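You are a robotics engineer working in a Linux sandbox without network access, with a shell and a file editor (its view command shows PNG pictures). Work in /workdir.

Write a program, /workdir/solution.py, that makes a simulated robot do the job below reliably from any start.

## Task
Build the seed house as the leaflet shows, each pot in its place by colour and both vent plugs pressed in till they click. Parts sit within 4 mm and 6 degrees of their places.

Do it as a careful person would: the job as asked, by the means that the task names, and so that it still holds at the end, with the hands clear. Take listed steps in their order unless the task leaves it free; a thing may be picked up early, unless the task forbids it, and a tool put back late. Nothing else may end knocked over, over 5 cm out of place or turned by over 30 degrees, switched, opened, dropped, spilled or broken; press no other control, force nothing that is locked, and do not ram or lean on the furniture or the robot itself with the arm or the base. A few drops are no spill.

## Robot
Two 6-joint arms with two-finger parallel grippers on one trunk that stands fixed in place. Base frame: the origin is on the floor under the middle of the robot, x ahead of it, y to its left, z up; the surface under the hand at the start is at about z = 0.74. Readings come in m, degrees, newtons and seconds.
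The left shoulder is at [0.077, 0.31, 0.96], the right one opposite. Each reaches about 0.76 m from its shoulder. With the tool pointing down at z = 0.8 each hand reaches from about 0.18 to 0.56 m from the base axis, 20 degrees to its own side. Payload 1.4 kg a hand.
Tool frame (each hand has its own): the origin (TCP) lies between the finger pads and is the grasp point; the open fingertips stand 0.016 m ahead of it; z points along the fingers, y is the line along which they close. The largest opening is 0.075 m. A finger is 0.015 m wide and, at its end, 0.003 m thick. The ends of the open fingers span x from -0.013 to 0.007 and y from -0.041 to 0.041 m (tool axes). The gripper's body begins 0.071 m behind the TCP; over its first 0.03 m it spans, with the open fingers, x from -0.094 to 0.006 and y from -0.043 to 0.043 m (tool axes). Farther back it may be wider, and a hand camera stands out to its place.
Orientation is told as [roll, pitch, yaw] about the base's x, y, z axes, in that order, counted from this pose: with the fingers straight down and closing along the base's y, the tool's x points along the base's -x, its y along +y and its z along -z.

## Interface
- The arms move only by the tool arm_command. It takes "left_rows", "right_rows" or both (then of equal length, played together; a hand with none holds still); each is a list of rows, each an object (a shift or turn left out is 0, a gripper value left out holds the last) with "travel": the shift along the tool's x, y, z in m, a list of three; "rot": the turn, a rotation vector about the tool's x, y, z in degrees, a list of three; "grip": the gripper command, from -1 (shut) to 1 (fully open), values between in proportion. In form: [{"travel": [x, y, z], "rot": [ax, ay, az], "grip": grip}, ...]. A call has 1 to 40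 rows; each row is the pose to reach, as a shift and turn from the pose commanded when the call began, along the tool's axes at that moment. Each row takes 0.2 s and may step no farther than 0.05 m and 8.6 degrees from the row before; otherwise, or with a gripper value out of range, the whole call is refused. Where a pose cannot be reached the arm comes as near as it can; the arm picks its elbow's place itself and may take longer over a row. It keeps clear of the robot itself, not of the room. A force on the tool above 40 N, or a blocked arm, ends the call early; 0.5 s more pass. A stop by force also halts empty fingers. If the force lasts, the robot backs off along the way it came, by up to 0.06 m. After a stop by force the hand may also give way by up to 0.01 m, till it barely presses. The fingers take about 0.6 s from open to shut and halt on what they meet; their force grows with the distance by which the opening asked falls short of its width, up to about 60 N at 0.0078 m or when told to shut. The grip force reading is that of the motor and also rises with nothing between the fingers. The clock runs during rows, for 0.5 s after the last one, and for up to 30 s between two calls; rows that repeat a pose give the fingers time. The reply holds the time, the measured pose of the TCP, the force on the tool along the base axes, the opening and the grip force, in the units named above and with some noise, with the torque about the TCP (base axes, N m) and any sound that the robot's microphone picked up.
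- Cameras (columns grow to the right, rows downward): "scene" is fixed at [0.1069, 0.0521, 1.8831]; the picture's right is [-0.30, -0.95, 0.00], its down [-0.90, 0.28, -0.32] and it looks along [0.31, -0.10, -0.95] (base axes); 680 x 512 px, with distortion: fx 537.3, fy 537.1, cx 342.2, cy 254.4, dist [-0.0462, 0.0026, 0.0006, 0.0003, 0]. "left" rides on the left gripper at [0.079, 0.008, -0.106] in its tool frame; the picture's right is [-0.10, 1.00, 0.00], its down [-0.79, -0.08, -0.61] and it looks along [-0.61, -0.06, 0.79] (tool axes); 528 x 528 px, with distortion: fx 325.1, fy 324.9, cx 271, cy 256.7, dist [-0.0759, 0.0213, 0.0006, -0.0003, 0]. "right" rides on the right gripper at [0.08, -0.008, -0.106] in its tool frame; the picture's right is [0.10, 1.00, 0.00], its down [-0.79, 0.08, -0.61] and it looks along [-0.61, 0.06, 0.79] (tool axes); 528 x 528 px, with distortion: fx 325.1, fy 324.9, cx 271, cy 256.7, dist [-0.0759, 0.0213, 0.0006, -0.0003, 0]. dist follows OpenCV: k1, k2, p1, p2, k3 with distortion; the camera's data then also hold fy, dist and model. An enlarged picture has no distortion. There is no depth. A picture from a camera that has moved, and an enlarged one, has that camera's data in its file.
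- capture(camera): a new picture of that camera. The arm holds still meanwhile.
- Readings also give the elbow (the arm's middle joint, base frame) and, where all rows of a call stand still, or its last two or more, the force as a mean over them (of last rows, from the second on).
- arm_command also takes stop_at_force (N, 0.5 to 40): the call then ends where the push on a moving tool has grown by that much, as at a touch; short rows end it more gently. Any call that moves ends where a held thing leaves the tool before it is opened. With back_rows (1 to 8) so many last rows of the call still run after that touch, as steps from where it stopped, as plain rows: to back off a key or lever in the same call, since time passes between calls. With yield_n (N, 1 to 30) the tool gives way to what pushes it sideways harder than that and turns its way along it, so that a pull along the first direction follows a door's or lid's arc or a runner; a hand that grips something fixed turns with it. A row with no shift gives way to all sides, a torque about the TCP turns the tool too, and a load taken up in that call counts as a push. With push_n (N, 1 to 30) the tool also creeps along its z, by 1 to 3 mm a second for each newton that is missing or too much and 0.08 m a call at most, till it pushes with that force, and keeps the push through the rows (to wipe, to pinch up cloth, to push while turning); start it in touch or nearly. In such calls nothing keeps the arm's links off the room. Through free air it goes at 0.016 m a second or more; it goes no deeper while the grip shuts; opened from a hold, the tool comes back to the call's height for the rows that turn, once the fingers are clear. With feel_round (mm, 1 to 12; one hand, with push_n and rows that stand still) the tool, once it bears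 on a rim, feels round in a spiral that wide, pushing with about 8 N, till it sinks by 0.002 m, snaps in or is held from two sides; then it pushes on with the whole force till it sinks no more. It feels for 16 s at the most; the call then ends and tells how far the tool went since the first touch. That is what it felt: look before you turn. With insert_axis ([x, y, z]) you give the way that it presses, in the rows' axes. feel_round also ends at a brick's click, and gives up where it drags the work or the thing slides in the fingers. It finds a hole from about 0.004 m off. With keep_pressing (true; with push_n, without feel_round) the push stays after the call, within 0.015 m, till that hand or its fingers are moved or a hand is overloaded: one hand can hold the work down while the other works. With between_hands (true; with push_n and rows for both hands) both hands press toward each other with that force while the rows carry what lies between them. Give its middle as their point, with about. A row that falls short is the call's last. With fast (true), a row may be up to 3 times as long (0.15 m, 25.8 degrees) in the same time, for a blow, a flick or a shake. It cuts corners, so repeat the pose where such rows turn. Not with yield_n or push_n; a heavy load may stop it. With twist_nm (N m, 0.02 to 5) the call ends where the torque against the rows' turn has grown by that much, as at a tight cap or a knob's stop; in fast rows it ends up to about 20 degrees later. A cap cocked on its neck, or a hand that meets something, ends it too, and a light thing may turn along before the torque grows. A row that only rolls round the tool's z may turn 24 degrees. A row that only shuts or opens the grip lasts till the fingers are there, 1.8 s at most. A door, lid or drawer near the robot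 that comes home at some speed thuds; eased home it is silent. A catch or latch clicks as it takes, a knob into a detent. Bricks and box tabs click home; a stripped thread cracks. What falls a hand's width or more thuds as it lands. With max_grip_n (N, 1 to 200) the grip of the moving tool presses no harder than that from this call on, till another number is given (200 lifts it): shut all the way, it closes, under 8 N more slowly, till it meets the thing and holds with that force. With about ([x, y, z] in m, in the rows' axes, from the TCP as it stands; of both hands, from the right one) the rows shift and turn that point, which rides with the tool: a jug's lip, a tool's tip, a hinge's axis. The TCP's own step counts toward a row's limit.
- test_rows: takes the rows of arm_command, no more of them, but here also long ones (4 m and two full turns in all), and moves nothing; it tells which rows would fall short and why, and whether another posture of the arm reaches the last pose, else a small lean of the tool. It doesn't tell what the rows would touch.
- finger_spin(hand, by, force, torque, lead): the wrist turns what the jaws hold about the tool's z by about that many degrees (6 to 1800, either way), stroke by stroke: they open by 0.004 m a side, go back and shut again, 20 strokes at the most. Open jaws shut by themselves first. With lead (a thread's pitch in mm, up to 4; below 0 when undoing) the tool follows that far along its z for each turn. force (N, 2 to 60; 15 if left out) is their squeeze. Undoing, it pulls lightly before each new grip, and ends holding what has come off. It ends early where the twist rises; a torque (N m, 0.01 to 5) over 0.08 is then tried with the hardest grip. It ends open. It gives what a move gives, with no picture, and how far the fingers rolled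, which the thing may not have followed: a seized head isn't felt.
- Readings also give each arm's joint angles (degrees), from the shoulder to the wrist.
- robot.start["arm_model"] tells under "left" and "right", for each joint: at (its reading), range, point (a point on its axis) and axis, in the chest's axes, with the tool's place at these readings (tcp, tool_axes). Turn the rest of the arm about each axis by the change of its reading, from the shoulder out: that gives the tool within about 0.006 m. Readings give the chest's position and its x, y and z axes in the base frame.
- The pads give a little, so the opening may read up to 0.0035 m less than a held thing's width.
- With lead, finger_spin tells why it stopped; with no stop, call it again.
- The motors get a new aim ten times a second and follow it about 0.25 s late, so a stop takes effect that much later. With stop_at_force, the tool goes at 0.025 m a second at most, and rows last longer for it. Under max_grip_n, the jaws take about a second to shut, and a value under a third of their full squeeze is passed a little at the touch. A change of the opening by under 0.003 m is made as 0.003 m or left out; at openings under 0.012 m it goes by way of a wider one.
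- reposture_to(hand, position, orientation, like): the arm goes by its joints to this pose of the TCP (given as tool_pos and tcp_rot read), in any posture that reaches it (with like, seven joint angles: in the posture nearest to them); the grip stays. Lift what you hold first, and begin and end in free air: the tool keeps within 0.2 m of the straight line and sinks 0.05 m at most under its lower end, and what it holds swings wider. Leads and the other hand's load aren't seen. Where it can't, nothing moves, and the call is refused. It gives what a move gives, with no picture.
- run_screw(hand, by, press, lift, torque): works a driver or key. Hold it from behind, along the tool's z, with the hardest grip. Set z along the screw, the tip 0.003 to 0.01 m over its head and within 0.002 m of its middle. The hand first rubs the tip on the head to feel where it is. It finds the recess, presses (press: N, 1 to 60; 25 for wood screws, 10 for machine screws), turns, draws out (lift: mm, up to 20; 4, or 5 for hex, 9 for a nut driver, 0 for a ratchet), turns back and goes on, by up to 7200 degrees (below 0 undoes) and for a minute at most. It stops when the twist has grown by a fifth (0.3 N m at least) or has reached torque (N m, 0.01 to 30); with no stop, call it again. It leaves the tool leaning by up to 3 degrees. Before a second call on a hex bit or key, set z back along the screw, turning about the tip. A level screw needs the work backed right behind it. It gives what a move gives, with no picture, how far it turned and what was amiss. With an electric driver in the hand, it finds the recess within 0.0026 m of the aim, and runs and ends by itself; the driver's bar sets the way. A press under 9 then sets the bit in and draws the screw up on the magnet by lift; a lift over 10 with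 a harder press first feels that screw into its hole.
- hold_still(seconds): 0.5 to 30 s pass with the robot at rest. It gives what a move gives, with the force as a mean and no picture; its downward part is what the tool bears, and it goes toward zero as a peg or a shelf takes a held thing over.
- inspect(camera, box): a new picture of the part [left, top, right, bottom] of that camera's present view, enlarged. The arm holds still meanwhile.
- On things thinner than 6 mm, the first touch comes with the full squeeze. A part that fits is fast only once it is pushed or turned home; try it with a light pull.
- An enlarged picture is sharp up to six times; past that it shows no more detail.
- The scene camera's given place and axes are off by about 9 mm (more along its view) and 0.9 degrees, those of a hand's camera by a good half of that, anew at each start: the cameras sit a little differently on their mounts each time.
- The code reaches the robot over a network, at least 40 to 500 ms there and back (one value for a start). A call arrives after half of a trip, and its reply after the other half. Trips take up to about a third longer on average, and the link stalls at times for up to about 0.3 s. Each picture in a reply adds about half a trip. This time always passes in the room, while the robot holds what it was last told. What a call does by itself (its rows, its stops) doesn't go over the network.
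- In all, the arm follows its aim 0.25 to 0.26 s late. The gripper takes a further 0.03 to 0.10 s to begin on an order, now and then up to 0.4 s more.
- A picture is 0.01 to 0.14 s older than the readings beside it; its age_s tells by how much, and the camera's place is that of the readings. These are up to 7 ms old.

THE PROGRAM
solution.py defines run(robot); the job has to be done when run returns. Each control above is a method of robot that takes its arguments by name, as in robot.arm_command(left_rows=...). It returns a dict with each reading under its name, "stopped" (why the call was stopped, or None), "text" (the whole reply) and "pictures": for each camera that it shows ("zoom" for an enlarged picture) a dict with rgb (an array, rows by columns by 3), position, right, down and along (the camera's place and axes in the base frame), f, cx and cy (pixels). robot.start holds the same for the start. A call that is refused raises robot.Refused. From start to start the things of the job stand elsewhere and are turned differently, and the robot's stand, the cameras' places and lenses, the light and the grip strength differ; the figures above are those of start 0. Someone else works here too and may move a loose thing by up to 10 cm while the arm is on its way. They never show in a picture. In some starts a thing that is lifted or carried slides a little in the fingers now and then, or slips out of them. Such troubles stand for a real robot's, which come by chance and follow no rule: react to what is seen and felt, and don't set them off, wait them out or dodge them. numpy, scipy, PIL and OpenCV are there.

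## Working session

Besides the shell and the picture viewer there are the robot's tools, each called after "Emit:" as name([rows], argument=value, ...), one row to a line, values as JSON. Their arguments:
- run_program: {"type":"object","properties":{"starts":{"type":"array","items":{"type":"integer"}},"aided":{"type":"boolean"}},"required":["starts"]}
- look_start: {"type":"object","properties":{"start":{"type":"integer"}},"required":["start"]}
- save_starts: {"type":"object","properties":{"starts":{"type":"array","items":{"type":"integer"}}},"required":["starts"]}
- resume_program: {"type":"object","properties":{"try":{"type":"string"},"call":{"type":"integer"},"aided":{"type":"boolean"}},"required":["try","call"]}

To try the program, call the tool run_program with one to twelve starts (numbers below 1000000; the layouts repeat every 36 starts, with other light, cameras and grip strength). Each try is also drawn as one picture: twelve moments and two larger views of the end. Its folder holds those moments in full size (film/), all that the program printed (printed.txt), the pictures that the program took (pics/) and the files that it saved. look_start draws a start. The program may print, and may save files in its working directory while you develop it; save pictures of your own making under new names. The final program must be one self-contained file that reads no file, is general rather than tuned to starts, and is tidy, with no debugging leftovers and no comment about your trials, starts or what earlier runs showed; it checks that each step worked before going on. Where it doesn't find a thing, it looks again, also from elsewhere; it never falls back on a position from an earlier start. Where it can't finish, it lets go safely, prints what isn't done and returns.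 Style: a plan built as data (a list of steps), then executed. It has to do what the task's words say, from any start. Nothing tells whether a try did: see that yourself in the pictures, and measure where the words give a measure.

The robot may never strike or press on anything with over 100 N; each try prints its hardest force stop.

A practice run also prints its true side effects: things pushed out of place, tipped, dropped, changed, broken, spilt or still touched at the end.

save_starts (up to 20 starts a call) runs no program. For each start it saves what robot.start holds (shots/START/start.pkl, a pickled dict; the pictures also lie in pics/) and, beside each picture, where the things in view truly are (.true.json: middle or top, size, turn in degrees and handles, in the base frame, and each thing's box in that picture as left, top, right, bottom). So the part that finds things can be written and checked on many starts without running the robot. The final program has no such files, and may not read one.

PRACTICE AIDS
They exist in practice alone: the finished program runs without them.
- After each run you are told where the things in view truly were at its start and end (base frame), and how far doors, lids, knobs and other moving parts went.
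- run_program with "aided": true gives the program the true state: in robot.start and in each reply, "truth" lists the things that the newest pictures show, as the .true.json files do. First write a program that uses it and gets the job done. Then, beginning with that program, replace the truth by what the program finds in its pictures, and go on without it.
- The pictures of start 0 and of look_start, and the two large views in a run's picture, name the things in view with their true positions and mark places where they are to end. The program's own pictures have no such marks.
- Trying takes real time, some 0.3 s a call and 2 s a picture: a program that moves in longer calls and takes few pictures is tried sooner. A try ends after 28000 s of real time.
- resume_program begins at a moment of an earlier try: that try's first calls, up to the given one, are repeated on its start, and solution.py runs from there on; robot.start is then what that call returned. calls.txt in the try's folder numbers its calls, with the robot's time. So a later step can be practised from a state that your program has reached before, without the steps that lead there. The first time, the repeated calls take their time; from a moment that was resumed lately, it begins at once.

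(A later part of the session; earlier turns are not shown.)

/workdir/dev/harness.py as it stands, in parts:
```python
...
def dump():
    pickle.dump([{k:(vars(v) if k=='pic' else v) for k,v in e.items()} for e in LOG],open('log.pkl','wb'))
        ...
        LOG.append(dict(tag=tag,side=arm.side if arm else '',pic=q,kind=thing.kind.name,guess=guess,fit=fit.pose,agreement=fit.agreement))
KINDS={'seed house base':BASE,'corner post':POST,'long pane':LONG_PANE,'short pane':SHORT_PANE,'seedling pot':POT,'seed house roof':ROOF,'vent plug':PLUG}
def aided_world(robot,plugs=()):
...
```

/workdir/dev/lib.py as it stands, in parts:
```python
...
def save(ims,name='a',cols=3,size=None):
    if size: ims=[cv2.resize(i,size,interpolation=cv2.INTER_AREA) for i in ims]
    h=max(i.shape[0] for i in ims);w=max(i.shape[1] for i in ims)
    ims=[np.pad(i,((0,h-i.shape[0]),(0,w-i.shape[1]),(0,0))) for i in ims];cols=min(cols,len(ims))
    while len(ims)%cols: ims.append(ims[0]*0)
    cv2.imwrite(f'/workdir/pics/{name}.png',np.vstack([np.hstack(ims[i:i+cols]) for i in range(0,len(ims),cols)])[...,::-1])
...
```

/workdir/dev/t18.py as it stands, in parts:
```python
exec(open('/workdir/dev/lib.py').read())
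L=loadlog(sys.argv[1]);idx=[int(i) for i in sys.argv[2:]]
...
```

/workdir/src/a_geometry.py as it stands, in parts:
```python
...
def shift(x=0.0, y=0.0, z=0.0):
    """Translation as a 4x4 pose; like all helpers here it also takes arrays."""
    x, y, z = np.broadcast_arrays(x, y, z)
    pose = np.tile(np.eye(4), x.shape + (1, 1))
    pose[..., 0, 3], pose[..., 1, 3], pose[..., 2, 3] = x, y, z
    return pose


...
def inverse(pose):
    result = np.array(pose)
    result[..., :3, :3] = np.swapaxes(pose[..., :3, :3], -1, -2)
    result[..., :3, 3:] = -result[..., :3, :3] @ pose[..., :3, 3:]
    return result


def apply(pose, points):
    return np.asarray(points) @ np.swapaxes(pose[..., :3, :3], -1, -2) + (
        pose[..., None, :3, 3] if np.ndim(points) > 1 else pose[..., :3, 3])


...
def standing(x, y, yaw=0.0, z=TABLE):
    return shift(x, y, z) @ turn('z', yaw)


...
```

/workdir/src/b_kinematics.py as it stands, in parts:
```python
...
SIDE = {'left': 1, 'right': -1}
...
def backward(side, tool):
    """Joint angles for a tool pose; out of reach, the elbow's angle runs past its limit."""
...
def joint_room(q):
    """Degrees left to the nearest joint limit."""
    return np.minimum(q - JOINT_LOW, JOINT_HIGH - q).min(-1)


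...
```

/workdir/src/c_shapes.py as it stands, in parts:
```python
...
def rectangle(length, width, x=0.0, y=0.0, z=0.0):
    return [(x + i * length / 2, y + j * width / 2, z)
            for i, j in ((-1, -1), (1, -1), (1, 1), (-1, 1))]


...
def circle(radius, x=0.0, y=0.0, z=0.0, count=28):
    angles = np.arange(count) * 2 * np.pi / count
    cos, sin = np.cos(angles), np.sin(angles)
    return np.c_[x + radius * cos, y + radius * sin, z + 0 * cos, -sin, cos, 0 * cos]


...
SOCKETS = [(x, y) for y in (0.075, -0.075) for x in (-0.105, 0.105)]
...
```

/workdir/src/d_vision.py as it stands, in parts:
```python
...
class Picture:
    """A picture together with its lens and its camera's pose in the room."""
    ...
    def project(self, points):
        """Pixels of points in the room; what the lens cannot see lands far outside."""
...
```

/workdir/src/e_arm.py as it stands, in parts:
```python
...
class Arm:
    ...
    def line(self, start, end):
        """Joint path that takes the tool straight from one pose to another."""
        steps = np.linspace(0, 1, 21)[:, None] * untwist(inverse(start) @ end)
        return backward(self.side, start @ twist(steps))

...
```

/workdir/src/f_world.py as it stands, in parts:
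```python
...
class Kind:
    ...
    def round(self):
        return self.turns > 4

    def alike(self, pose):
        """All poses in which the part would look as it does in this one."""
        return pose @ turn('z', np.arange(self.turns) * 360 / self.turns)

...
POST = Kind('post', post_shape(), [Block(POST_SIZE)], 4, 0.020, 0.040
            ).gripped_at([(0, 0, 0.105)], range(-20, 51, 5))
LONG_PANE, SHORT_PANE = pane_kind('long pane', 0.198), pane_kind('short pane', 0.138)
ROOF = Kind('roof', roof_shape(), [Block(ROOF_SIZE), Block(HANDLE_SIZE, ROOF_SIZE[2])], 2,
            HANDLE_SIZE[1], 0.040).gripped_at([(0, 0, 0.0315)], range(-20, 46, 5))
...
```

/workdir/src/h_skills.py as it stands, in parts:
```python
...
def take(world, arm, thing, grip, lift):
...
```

View /workdir/pics/a.png

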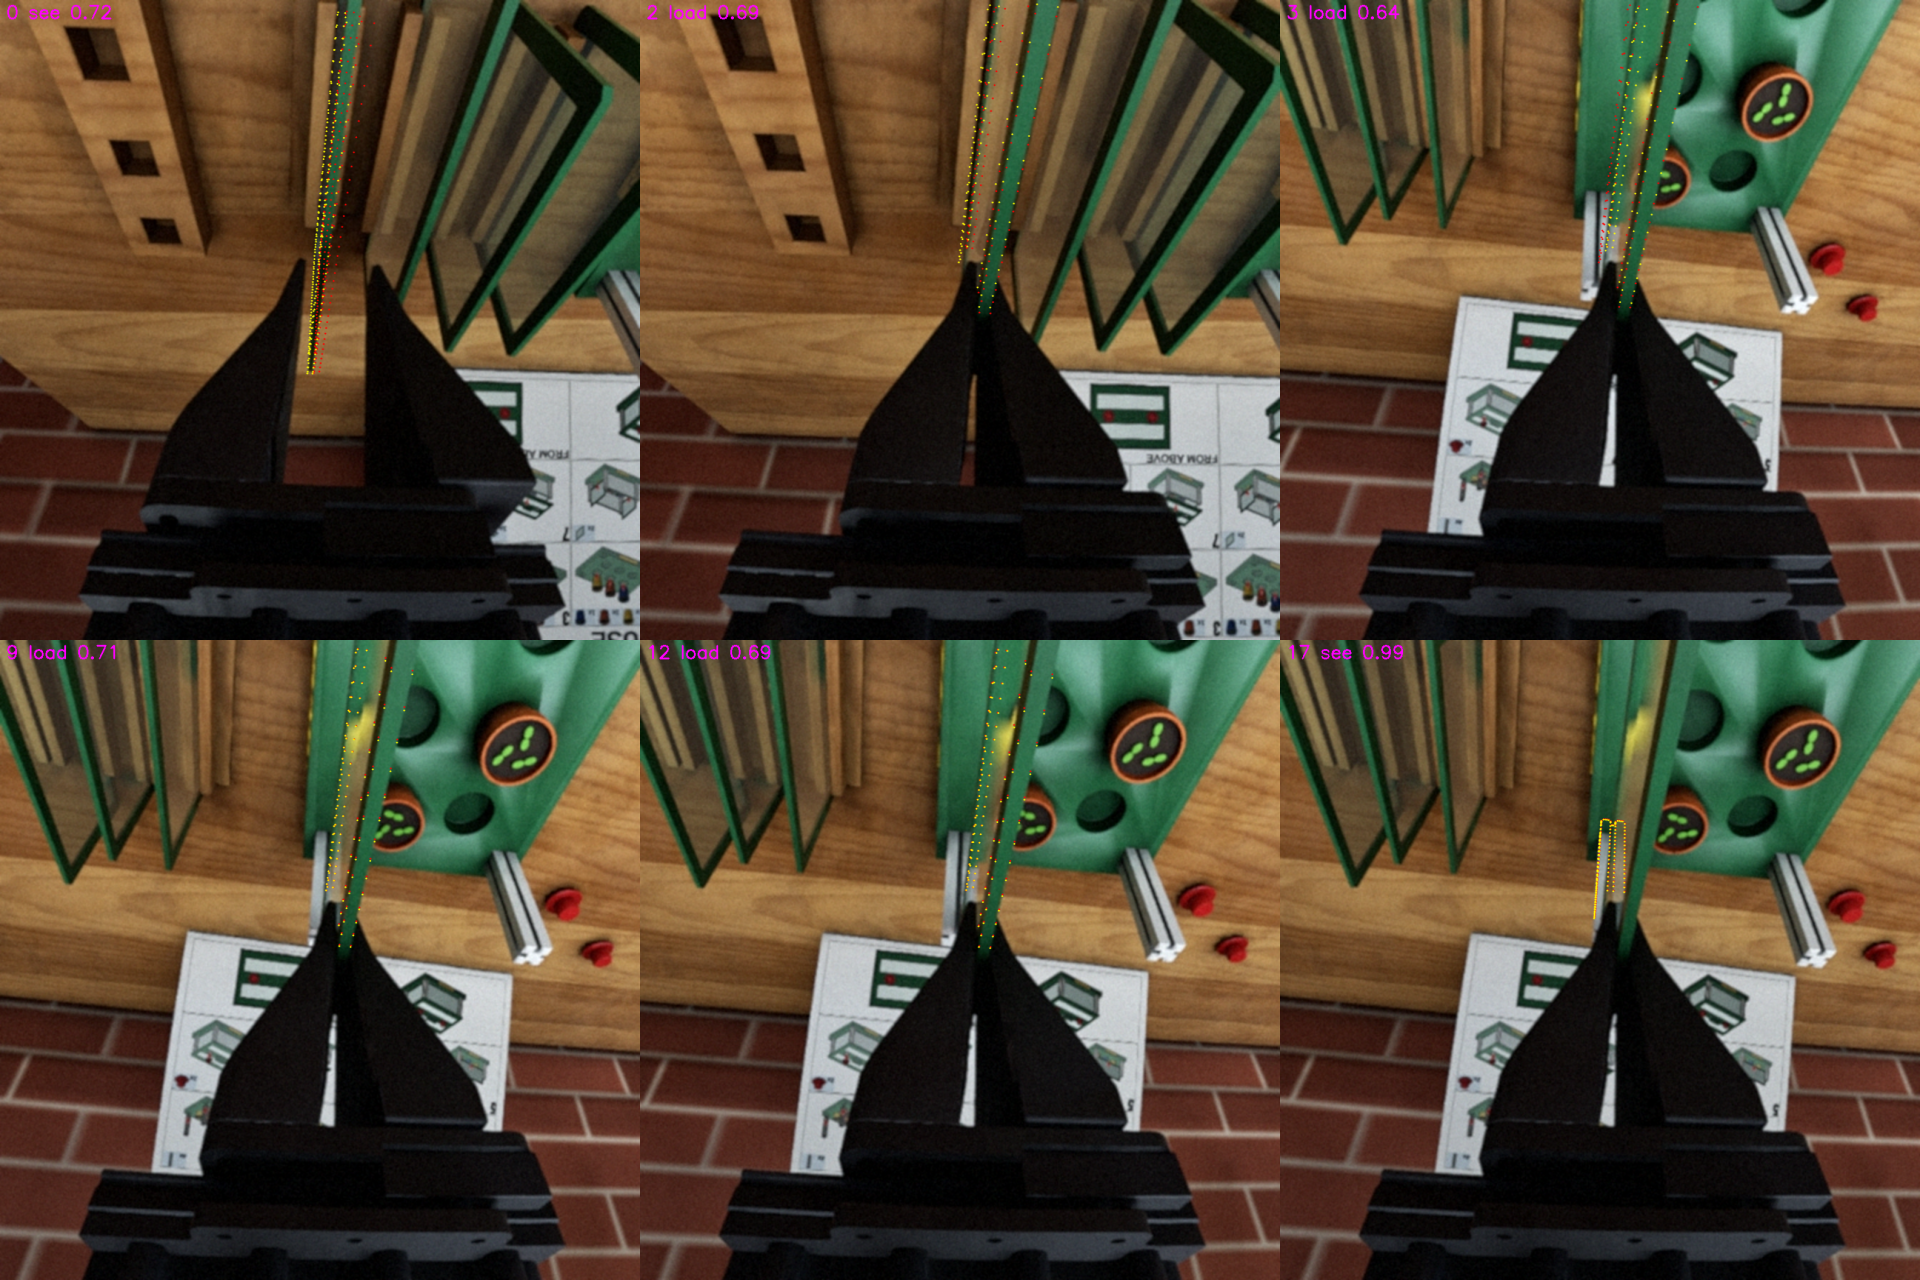

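```bash
cd /workdir && cat dev/reach.py; ls shots/0 shots/0/pics; python3 -c "
import json;d=json.load(open('shots/8/pics/000_scene.true.json'));print(type(d), d if isinstance(d,dict) else d[:2])" | cut -c1-1500
```

```text
from k0 import *
import json
def ikv(h,p,R):
    z=R[...,2];W=p-.1663*z-.044*R[...,0]-[.06,.3*SIDE[h],.96]
    az=np.arctan2(W[...,1],W[...,0]);c,s=np.cos(az),np.sin(az)
    zr=z[...,0]*c+z[...,1]*s;zn=-z[...,0]*s+z[...,1]*c;pit=np.arctan2(-z[...,2],zr)
    a=np.hypot(W[...,0],W[...,1])-.02-.074*np.cos(pit);b=W[...,2]+.074*np.sin(pit)
    L1,L2=.264,np.hypot(.245,.06);d=np.hypot(a,b)
    e=np.arctan2(b,a)+np.arccos(np.clip((L1*L1+d*d-L2*L2)/(2*L1*d),-1,1))
    f=-np.arctan2(b-L1*np.sin(e),a-L1*np.cos(e))+np.arctan2(.06,.245)
    up=np.stack([np.sin(pit)*c,np.sin(pit)*s,np.cos(pit)],-1)
    roll=np.arctan2((R[...,1]*up).sum(-1),-(R[...,0]*up).sum(-1))
    return d,np.degrees(pit-f),np.degrees(roll)
def margin(h,p,R):
    d,q4,q6=ikv(h,p,R)
    return np.minimum(np.minimum((.5162-d)*1000,(88-abs(q4))*2),(118-abs(q6))*2)
def layout(s):
    d=pickle.load(open(f'shots/{s}/start.pkl','rb'));T={}
    for c in ['scene','left','right']:
        for t in json.load(open(f'shots/{s}/pics/000_{c}.true.json'))['things']: T[(t['name'],tuple(t['centre']))]=t
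    es=[]
    for c in ['scene','left','right']:
        p=d['pictures'][c]
        X,Y=np.meshgrid(np.arange(0.05,.45,.004),np.arange(-.4,.5,.01),indexing='ij')
        cc=app(inv(campose(p)),np.stack([X,Y,X*0+.74],-1));uv=proj(p,cc).astype('f');uv[np.hypot(cc[...,0],cc[...,1])>1.1*cc[...,2]]=-9
        im=cv2.remap(p['rgb'],uv[...,0],uv[...,1],cv2.INTER_LINEAR);hsv=cv2.cvtColor(im,cv2.COLOR_RGB2HSV)
        w=((hsv[...,0]>=12)&(hsv[...,0]<25)&(hsv[...,1]>70)&(hsv[...,2]>50)).mean(1)
        es.append(X[np.argmax(w>.5*w.max()),0] if w.max()>.15 else np.nan)
    return list(T.values()),es
if __name__=='__main__':
  for s in range(36):
    T,es=layout(s);g=lambda n:[t for t in T if t['name']==n];xe=np.nanmin(es)
    panes=g('long pane')+g('short pane');B=g('seed house base')[0]
    rc=np.mean([t['centre'] for t in panes],0)[:2];ry=panes[0]['yaw']
    obs=[app(pose(t['centre'],Rz(ry)),np.c_[np.linspace(-.5,.5,12)*t['size'][0],np.zeros(12),np.zeros(12)]) for t in panes]
    obs.append(app(pose((*rc,0),Rz(ry)),np.c_[np.linspace(-.06,.06,9),np.full(9,.075),np.zeros(9)]))
    obs+= [np.array(t['centre'])+[[0,.02,0]] for t in g('corner post')]
    obs=np.vstack(obs)[:,:2]
    X,Y,W=[a.ravel() for a in np.meshgrid(np.arange(.24,.55,.01),np.arange(-.3,.3,.01),np.arange(0,180,7.5))]
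    c,sn=np.cos(np.radians(W)),np.sin(np.radians(W))
    dx,dy=obs[:,0]-X[:,None],obs[:,1]-Y[:,None]
    clear=np.maximum(abs(dx*c[:,None]+dy*sn[:,None])-.125,abs(-dx*sn[:,None]+dy*c[:,None])-.095).min(1)
    ok=(clear>.02)&(X-.125*abs(c)-.095*abs(sn)>xe-.015);X,Y,W,c,sn=X[ok],Y[ok],W[ok],c[ok],sn[ok]
    RW=Ro.from_euler('z',W,degrees=True).as_matrix();C=np.c_[X,Y,0*X]
    def pane(t,slot,dy):
        best=np.full(len(X),-99.)
        for lean in range(-25,31,5):
          for off in (-.03,0,.03):
            G=pose((off,0,-.02),Ry(-lean)@R0)
            pk=-99
            for fl in (0,180):
                A=pose(np.array(t['centre'])+[0,0,.05],Rz(t['yaw']+fl))@G
                pk=max(pk,margin('right',A[:3,3]+[[0,0,0],[0,0,.04]],A[:3,:3]).min())
            for fl in (0,180):
                A=pose((*slot,.978),Rz(dy+fl))@G
                P=C+RW@A[:3,3];R=RW@A[:3,:3]
                best=np.maximum(best,np.minimum(pk,np.minimum(margin('right',P,R),margin('right',P-[0,0,.1],R))))
        return best
    def pair(ts,slots,dy):
        m=[[pane(t,sl,dy) for sl in slots] for t in ts]
        return np.maximum(np.minimum(m[0][0],m[1][1]),np.minimum(m[0][1],m[1][0]))
    ml=pair(g('long pane'),[(0,.075),(0,-.075)],0);ms=pair(g('short pane'),[(.105,0),(-.105,0)],90)
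    m=np.minimum(ml,ms);i=np.argmax(m)
    print(s,'edge',np.round(es,2),'base',B['centre'][:2],'rack',rc.round(2),'best',X[i].round(2),Y[i].round(2),W[i],'m',m[i].round(0),'n>5',(m>5).sum(),'sep',ml.max().round(0),ms.max().round(0))
shots/0:
pics
start.pkl

shots/0/pics:
000_left.json
000_left.png
000_left.true.json
000_right.json
000_right.png
000_right.true.json
000_scene.json
000_scene.png
000_scene.true.json
<class 'dict'> {'time_s': 0.0, 'things': [{'name': 'seed house base', 'centre': [0.428, 0.064, 0.754], 'size': [0.25, 0.192, 0.028], 'yaw': -1.0, 'tilt': 0, 'foot_top_z': [0.74, 0.768], 'box': [228, 189, 378, 321]}, {'name': 'seedling pot', 'centre': [0.316, 0.233, 0.763], 'size': [0.044, 0.044, 0.046], 'yaw': -74.0, 'tilt': 0, 'foot_top_z': [0.74, 0.786], 'box': [195, 226, 218, 254]}, {'name': 'seedling pot', 'centre': [0.479, 0.242, 0.763], 'size': [0.044, 0.044, 0.046], 'yaw': -50.0, 'tilt': 0, 'foot_top_z': [0.74, 0.786], 'box': [248, 178, 269, 204]}, {'name': 'seedling pot', 'centre': [0.275, 0.324, 0.763], 'size': [0.044, 0.044, 0.046], 'yaw': 2.0, 'tilt': 0, 'foot_top_z': [0.74, 0.786], 'box': [150, 216, 174, 244]}, {'name': 'seedling pot', 'centre': [0.495, 0.353, 0.763], 'size': [0.044, 0.044, 0.046], 'yaw': -10.0, 'tilt': 0, 'foot_top_z': [0.74, 0.786], 'box': [218, 152, 238, 178]}, {'name': 'seedling pot', 'centre': [0.397, 0.321, 0.763], 'size': [0.044, 0.044, 0.046], 'yaw': 126.0, 'tilt': 0, 'foot_top_z': [0.74, 0.786], 'box': [196, 183, 217, 209]}, {'name': 'seedling pot', 'centre': [0.401, 0.22, 0.763], 'size': [0.044, 0.044, 0.046], 'yaw': 149.0, 'tilt': 0, 'foot_top_z': [0.74, 0.786], 'box': [230, 204, 251, 231]}, {'name': 'corner post', 'centre': [0.561, -0.32, 0.808], 'size': [0.02, 0.02, 0.125], 'yaw': -115.0, 'tilt': 0, 'foot_top_z': [0.746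, 0.871], 'box': [494, 272, 524, 313]}, {'name': 'corner post', 'centre': [0.608, -0.341, 0.808], 'size': [0.02, 0.02
```

```bash
cd /workdir && cat > dev/layouts.py <<'E'
exec(open('/workdir/dev/lib.py').read())
def layout(s):
    d=pickle.load(open(f'/workdir/shots/{s}/start.pkl','rb'));T={}
    for c in ['scene','left','right']:
        for t in json.load(open(f'/workdir/shots/{s}/pics/000_{c}.true.json'))['things']: T[(t['name'],tuple(t['centre']))]=t
    es=[]
    for c in ['scene','left','right']:
        p=Picture(d['pictures'][c])
        X,Y=np.meshgrid(np.arange(0.05,.45,.004),np.arange(-.4,.5,.01),indexing='ij')
        uv=p.project(np.stack([X,Y,X*0+.74],-1).reshape(-1,3)).reshape(X.shape+(2,)).astype('f')
        im=cv2.remap(p.rgb,uv[...,0],uv[...,1],cv2.INTER_LINEAR);hsv=cv2.cvtColor(im,cv2.COLOR_RGB2HSV)
        w=((hsv[...,0]>=12)&(hsv[...,0]<25)&(hsv[...,1]>70)&(hsv[...,2]>50)).mean(1)
        es.append(X[np.argmax(w>.5*w.max()),0] if w.max()>.15 else np.nan)
    return list(T.values()),es
if __name__=='__main__':
    ims=[];A={}
    for s in range(36):
        T,es=layout(s);A[s]=(T,es);im=np.full((200,320,3),255,np.uint8);px=lambda p:(int(170-p[1]*260),int(200-p[0]*260))
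        e=np.nanmin(es);cv2.line(im,px((e,1)),px((e,-1)),(150,100,0),1)
        for sy in(-1,1): cv2.circle(im,px((.06,.3*sy)),int(.46*260),(200,200,255),1)
        for t in T:
            P=apply(standing(*t['centre'][:2],t['yaw']),rectangle(*t['size'][:2]))
            col={'seedling pot':(255,120,0),'corner post':(90,90,90),'vent plug':(255,0,0),'seed house roof':(0,180,180)}.get(t['name'],(0,130,0))
            cv2.polylines(im,[np.array([px(p) for p in P])],True,col,1,cv2.LINE_AA)
        cv2.putText(im,str(s),(4,16),0,.6,(0,0,0),2);cv2.rectangle(im,(0,0),(319,199),(0,0,0));ims.append(im)
    pickle.dump(A,open('/workdir/dev/layouts.pkl','wb'))
    save(ims,'a',6)
E
python3 dev/layouts.py
```

```text
(no output)
```

View /workdir/pics/a.png

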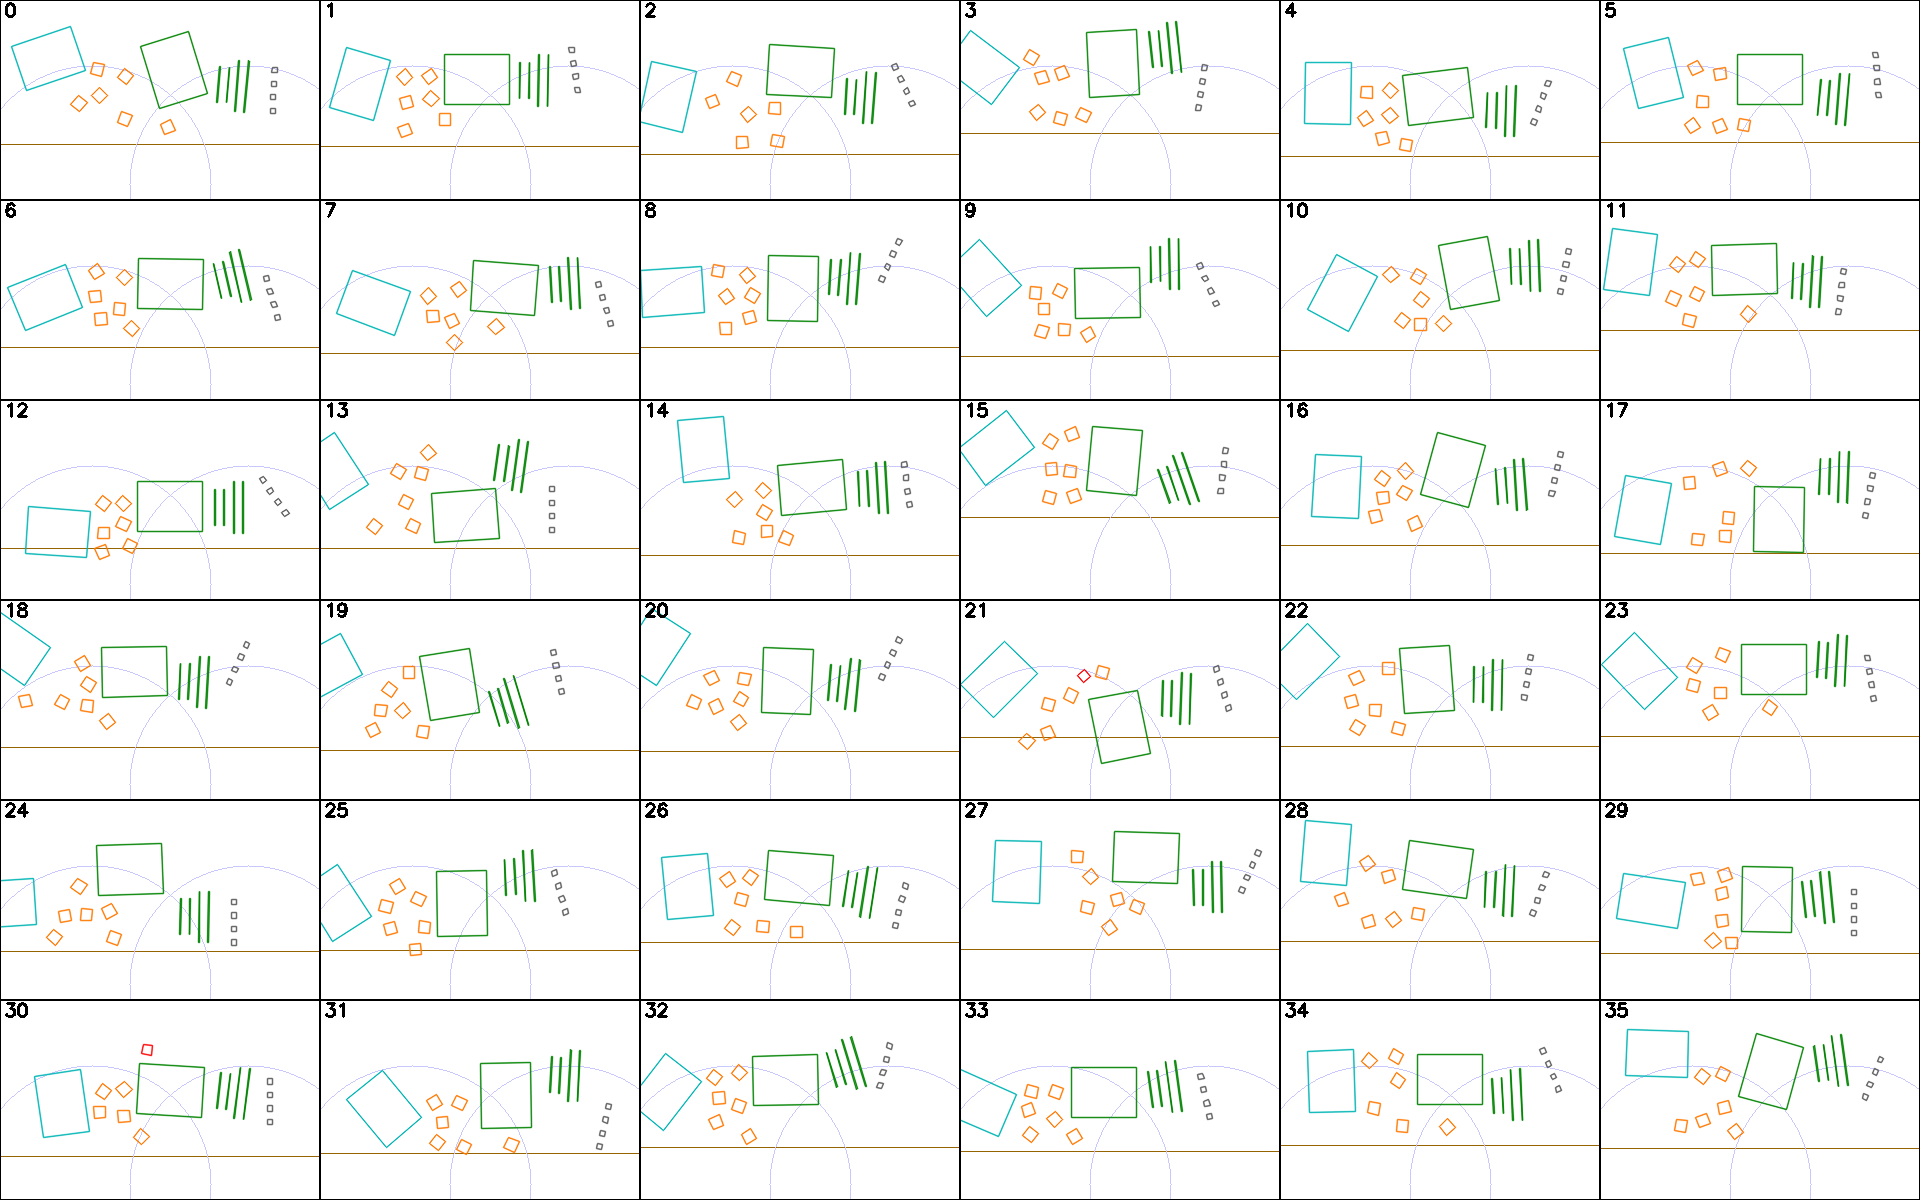

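```bash
cd /workdir && cat > dev/t19.py <<'E'
exec(open('/workdir/dev/lib.py').read())
ims=[]
for s in range(36):
    d=pickle.load(open(f'/workdir/shots/{s}/start.pkl','rb'));p=Picture(d['pictures']['scene'])
    X,Y=np.meshgrid(np.arange(.85,0.05,-.004),np.arange(.68,-.6,-.004),indexing='ij')
    uv=p.project(np.stack([X,Y,X*0+.74],-1).reshape(-1,3)).reshape(X.shape+(2,)).astype('f')
    im=cv2.remap(p.rgb,uv[...,0],uv[...,1],cv2.INTER_LINEAR)
    for x in (.1,.2,.3): r=int((.85-x)/.004);im[r,::8]=(0,255,255);im[r,1::8]=(0,255,255)
    cv2.putText(im,str(s),(4,16),0,.6,(255,0,255),2);ims.append(im)
save(ims,'a',6)
E
python3 dev/t19.py
```

```text
(no output)
```

View /workdir/pics/a.png

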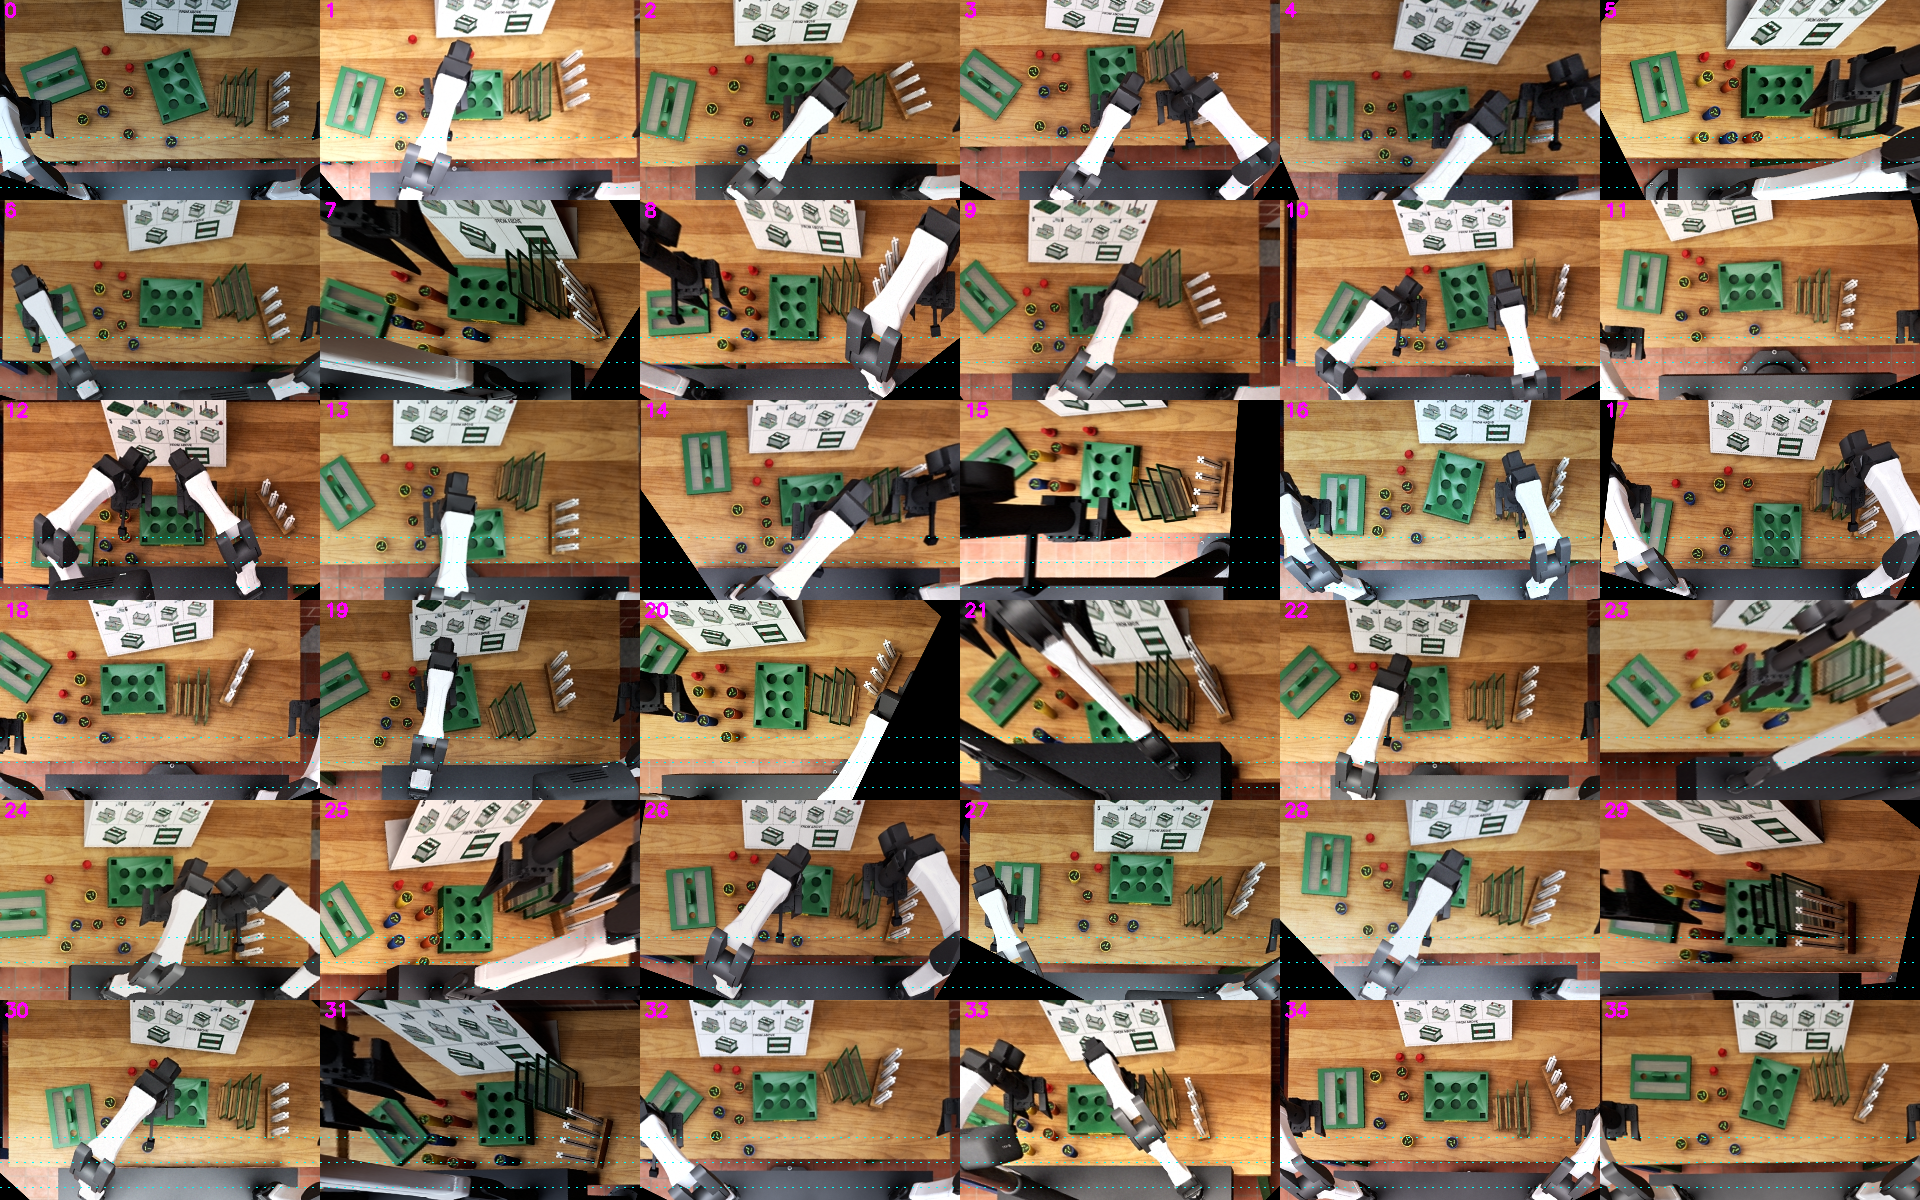

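```bash
cd /workdir && cat > dev/t20.py <<'E'
exec(open('/workdir/dev/lib.py').read())
A=pickle.load(open('dev/layouts.pkl','rb'))
def tpose(t): return standing(*t['centre'][:2],t['yaw'],t['centre'][2]-t['size'][2]/2)
def room(side,kind,poses,lift):
    G=kind.grips;T=poses[:,None]@G
    return np.minimum(joint_room(backward(side,T)),joint_room(backward(side,shift(z=lift)@T))).astype('f2')
def fold(kind,r):   # best over equivalent grips
    n=kind.turns;G=kind.grips
    key=[min(tuple(np.round(g[:3].ravel(),3)+0) for g in kind.alike(np.eye(4))@g0) for g0 in G];u={k:i for i,k in enumerate(dict.fromkeys(key))};ix=np.array([u[k] for k in key])
    return np.stack([r[:,ix==i].max(1) for i in range(len(u))],1)
X,Y,Wy=[a.ravel() for a in np.meshgrid(np.arange(.22,.50,.02),np.arange(-.2,.25,.02),np.arange(0,180,10))]
C=standing(X,Y,Wy);t0=time.time()
seats={'long':(LONG_PANE,[standing(0,y,0,.028) for y in(-.075,.075)],.118),'short':(SHORT_PANE,[standing(x,0,90,.028) for x in(-.105,.105)],.118),
 'post':(POST,[standing(*s,0,.0057) for s in SOCKETS],.037),'roof':(ROOF,[standing(0,0,0,.126)],.025)}
P={n:{h:[fold(k,room(h,k,C@s,l)) for s in ss] for h in SIDE} for n,(k,ss,l) in seats.items()}
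print(time.time()-t0,len(X),[len(k.grips) for k,_,_ in seats.values()])
for s,(T,es) in A.items():
    g=lambda n:[t for t in T if t['name']==n];xe={12:.13,21:.1}.get(s,np.nanmin(es))
    panes=g('long pane')+g('short pane');rc=np.mean([t['centre'] for t in panes],0)[:2];ry=panes[0]['yaw']
    obs=[apply(tpose(t),np.c_[np.linspace(-.5,.5,12)*t['size'][0],np.zeros((12,2))]) for t in panes]
    obs.append(apply(standing(*rc,ry),np.c_[np.linspace(-.06,.06,9),np.full(9,.075),np.zeros(9)]))
    obs=np.vstack(obs);loc=apply(inverse(C),obs);clear=np.maximum(abs(loc[...,0])-.125,abs(loc[...,1])-.095).min(1)
    c,sn=abs(np.cos(np.radians(Wy))),abs(np.sin(np.radians(Wy)));ok=(clear>.02)&(X-.125*c-.095*sn>xe-.01)
    res={}
    for mode in('R','RL','relay'):
        m=np.full(len(X),99.)
        for n,src,lift in(('long','long pane',.045),('short','short pane',.045),('post','corner post',.04)):
            k=seats[n][0];S=np.array([tpose(t) for t in g(src)]);take={h:fold(k,room(h,k,S,lift)) for h in SIDE}
            D=np.array([[np.max([np.minimum(take[h][i],P[n][h][j]).max(1) for h in(['right'] if mode=='R' else SIDE)],0) for j in range(len(S))] for i in range(len(S))])
            best=np.full(len(X),-99.)
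            if mode=='relay': E=np.array([[np.max([np.minimum(P[n][h][i],P[n][h][j]).max(1) for h in SIDE],0) for j in range(len(S))] for i in range(len(S))])
            for perm in itertools.permutations(range(len(S))):
                v=np.array([D[i,j] for i,j in enumerate(perm)])
                if mode=='relay':
                    for i,j in enumerate(perm):
                        for via in perm[i+1:]: v[i]=np.maximum(v[i],np.minimum(D[i,via],E[via,j]))
                best=np.maximum(best,v.min(0))
            m=np.minimum(m,best)
        m=np.minimum(m,P['roof']['left'][0].max(1));m[~ok]=-99;i=np.argmax(m);res[mode]=f'{mode} {m[i]:5.1f} ({X[i]:.2f},{Y[i]:5.2f},{Wy[i]:3d}) n{(m>6).sum():3d}'
    print(f'{s:2d} e{xe:.2f}',rc.round(2),*res.values(),sep=' | ')
E
python3 dev/t20.py
```

```text
11.42486834526062 6210 [212, 222, 60, 28]
 0 e0.21 | [ 0.44 -0.24] | R  36.3 (0.34,-0.04,  0) n141 | RL  36.3 (0.34,-0.04,  0) n400 | relay  43.2 (0.36,-0.02,170) n1147
 1 e0.21 | [ 0.46 -0.17] | R  35.7 (0.32, 0.04,100) n 41 | RL  44.6 (0.36, 0.06, 20) n185 | relay  44.6 (0.36, 0.06, 20) n954
 2 e0.17 | [ 0.4  -0.19] | R  33.8 (0.28, 0.04,100) n110 | RL  39.2 (0.32, 0.04, 20) n577 | relay  42.1 (0.36, 0.04, 10) n1402
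 3 e0.25 | [ 0.58 -0.13] | R  38.4 (0.38,-0.08, 80) n 71 | RL  38.4 (0.38,-0.08, 80) n 71 | relay  42.6 (0.36,-0.02,100) n578
 4 e0.17 | [ 0.34 -0.2 ] | R  28.9 (0.30,-0.00,  0) n122 | RL  34.0 (0.32, 0.02, 20) n698 | relay  36.8 (0.30, 0.02, 10) n1505
 5 e0.22 | [ 0.39 -0.24] | R  31.5 (0.34,-0.04,  0) n130 | RL  31.5 (0.34,-0.04,  0) n348 | relay  39.9 (0.38,-0.00,170) n1057
 6 e0.20 | [ 0.47 -0.24] | R  40.0 (0.32,-0.02,  0) n154 | RL  40.0 (0.32,-0.02,  0) n154 | relay  42.2 (0.36,-0.02,100) n1233
 7 e0.18 | [ 0.45 -0.29] | R  37.7 (0.34,-0.06,170) n390 | RL  37.7 (0.34,-0.06,170) n390 | relay  42.6 (0.40,-0.00, 80) n1824
 8 e0.20 | [ 0.47 -0.13] | R  25.9 (0.32, 0.08,100) n 15 | RL  45.5 (0.36, 0.06, 20) n176 | relay  45.5 (0.36, 0.06, 20) n945
 9 e0.17 | [ 0.52 -0.13] | R  38.9 (0.30,-0.00,100) n194 | RL  39.3 (0.30, 0.02, 10) n498 | relay  42.8 (0.32,-0.02,100) n1399
10 e0.19 | [ 0.51 -0.29] | R  38.7 (0.38,-0.06,170) n468 | RL  38.7 (0.38,-0.06,170) n468 | relay  45.7 (0.40,-0.04,160) n1896
11 e0.27 | [ 0.46 -0.14] | R   8.7 (0.40, 0.06,  0) n  1 | RL  27.1 (0.40, 0.06, 10) n203 | relay  39.5 (0.42, 0.10, 30) n400
12 e0.13 | [ 0.36 -0.23] | R  30.1 (0.26,-0.02, 10) n329 | RL  34.6 (0.26,-0.02, 10) n811 | relay  36.6 (0.26,-0.00, 10) n1966
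13 e0.20 | [ 0.52 -0.08] | R  25.9 (0.32, 0.08,100) n  7 | RL  44.0 (0.34, 0.08, 20) n755 | relay  44.0 (0.34, 0.08, 20) n767
14 e0.17 | [ 0.43 -0.24] | R  37.7 (0.28,-0.00,100) n267 | RL  37.7 (0.28,-0.00,100) n267 | relay  42.5 (0.30,-0.00,110) n1650
15 e0.32 | [ 0.46 -0.18] | R -13.3 (0.42, 0.06, 90) n  0 | RL  -9.3 (0.44, 0.04,  0) n  0 | relay  32.9 (0.44, 0.06,100) n131
16 e0.21 | [ 0.44 -0.23] | R  36.3 (0.34,-0.04,  0) n136 | RL  36.3 (0.34,-0.04,  0) n136 | relay  42.3 (0.40, 0.02, 80) n1159
17 e0.18 | [ 0.47 -0.25] | R  40.3 (0.32,-0.02,  0) n267 | RL  40.3 (0.32,-0.02,  0) n267 | relay  42.0 (0.32,-0.00,110) n1568
18 e0.20 | [ 0.45 -0.09] | R   9.6 (0.34, 0.10, 10) n  1 | RL  36.3 (0.36, 0.10, 30) n 45 | relay  42.3 (0.42, 0.14, 30) n646
19 e0.19 | [ 0.37 -0.07] | R  -8.4 (0.32, 0.14, 10) n  0 | RL  26.2 (0.32, 0.16,170) n 14 | relay  36.7 (0.40, 0.16, 20) n579
20 e0.19 | [ 0.45 -0.13] | R  28.9 (0.32, 0.06, 10) n 20 | RL  45.0 (0.34, 0.06, 20) n210 | relay  45.0 (0.34, 0.06, 20) n1027
21 e0.10 | [ 0.39 -0.18] | R  36.6 (0.28, 0.02, 10) n241 | RL  39.9 (0.34, 0.04, 20) n941 | relay  42.1 (0.36, 0.04, 10) n1946
22 e0.21 | [ 0.44 -0.15] | R  26.8 (0.34, 0.08,100) n 21 | RL  42.8 (0.36, 0.06, 20) n163 | relay  45.5 (0.36, 0.06, 20) n796
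23 e0.25 | [ 0.54 -0.24] | R  38.2 (0.34,-0.04, 90) n 93 | RL  38.2 (0.34,-0.04, 90) n 93 | relay  44.7 (0.38,-0.00,100) n859
24 e0.19 | [ 0.32 -0.09] | R  16.2 (0.32, 0.12, 10) n  3 | RL  40.1 (0.46, 0.08,120) n906 | relay  40.1 (0.48, 0.04,120) n913
25 e0.19 | [ 0.48 -0.11] | R  28.9 (0.32, 0.06, 10) n 22 | RL  40.6 (0.34, 0.06, 20) n767 | relay  40.6 (0.34, 0.06, 20) n793
26 e0.22 | [ 0.42 -0.19] | R  34.3 (0.34, 0.02,  0) n 47 | RL  35.2 (0.36, 0.02, 10) n277 | relay  35.8 (0.34, 0.02,  0) n932
27 e0.19 | [ 0.43 -0.3 ] | R  35.3 (0.34,-0.06, 90) n376 | RL  35.3 (0.34,-0.06, 90) n376 | relay  42.4 (0.42,-0.04,160) n1768
28 e0.23 | [ 0.42 -0.19] | R  33.5 (0.36, 0.02,  0) n 43 | RL  39.5 (0.38, 0.02, 20) n170 | relay  40.3 (0.36, 0.02,170) n897
29 e0.18 | [ 0.39 -0.18] | R  32.2 (0.30, 0.04,100) n 86 | RL  32.8 (0.32, 0.02, 20) n527 | relay  33.0 (0.30, 0.02,  0) n1249
30 e0.17 | [ 0.42 -0.24] | R  37.7 (0.28,-0.00,100) n262 | RL  37.7 (0.28,-0.00,100) n654 | relay  39.8 (0.32,-0.02,110) n1633
31 e0.18 | [ 0.48 -0.29] | R  33.2 (0.30,-0.08, 90) n426 | RL  33.2 (0.30,-0.08, 90) n426 | relay  33.2 (0.30,-0.08,  0) n1869
32 e0.20 | [ 0.52 -0.14] | R  36.3 (0.32,-0.02, 90) n 55 | RL  36.3 (0.32,-0.02, 90) n202 | relay  43.2 (0.34, 0.04,110) n768
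33 e0.19 | [ 0.43 -0.13] | R  28.9 (0.32, 0.06, 10) n 24 | RL  39.5 (0.34, 0.06, 20) n573 | relay  39.5 (0.34, 0.06, 20) n843
34 e0.21 | [ 0.4  -0.22] | R  33.8 (0.34,-0.02,  0) n111 | RL  33.8 (0.34,-0.02,  0) n337 | relay  40.3 (0.38,-0.00,170) n1073
35 e0.20 | [ 0.53 -0.23] | R  39.1 (0.34,-0.04, 90) n256 | RL  39.1 (0.34,-0.04, 90) n256 | relay  44.7 (0.38,-0.00,100) n1421
```

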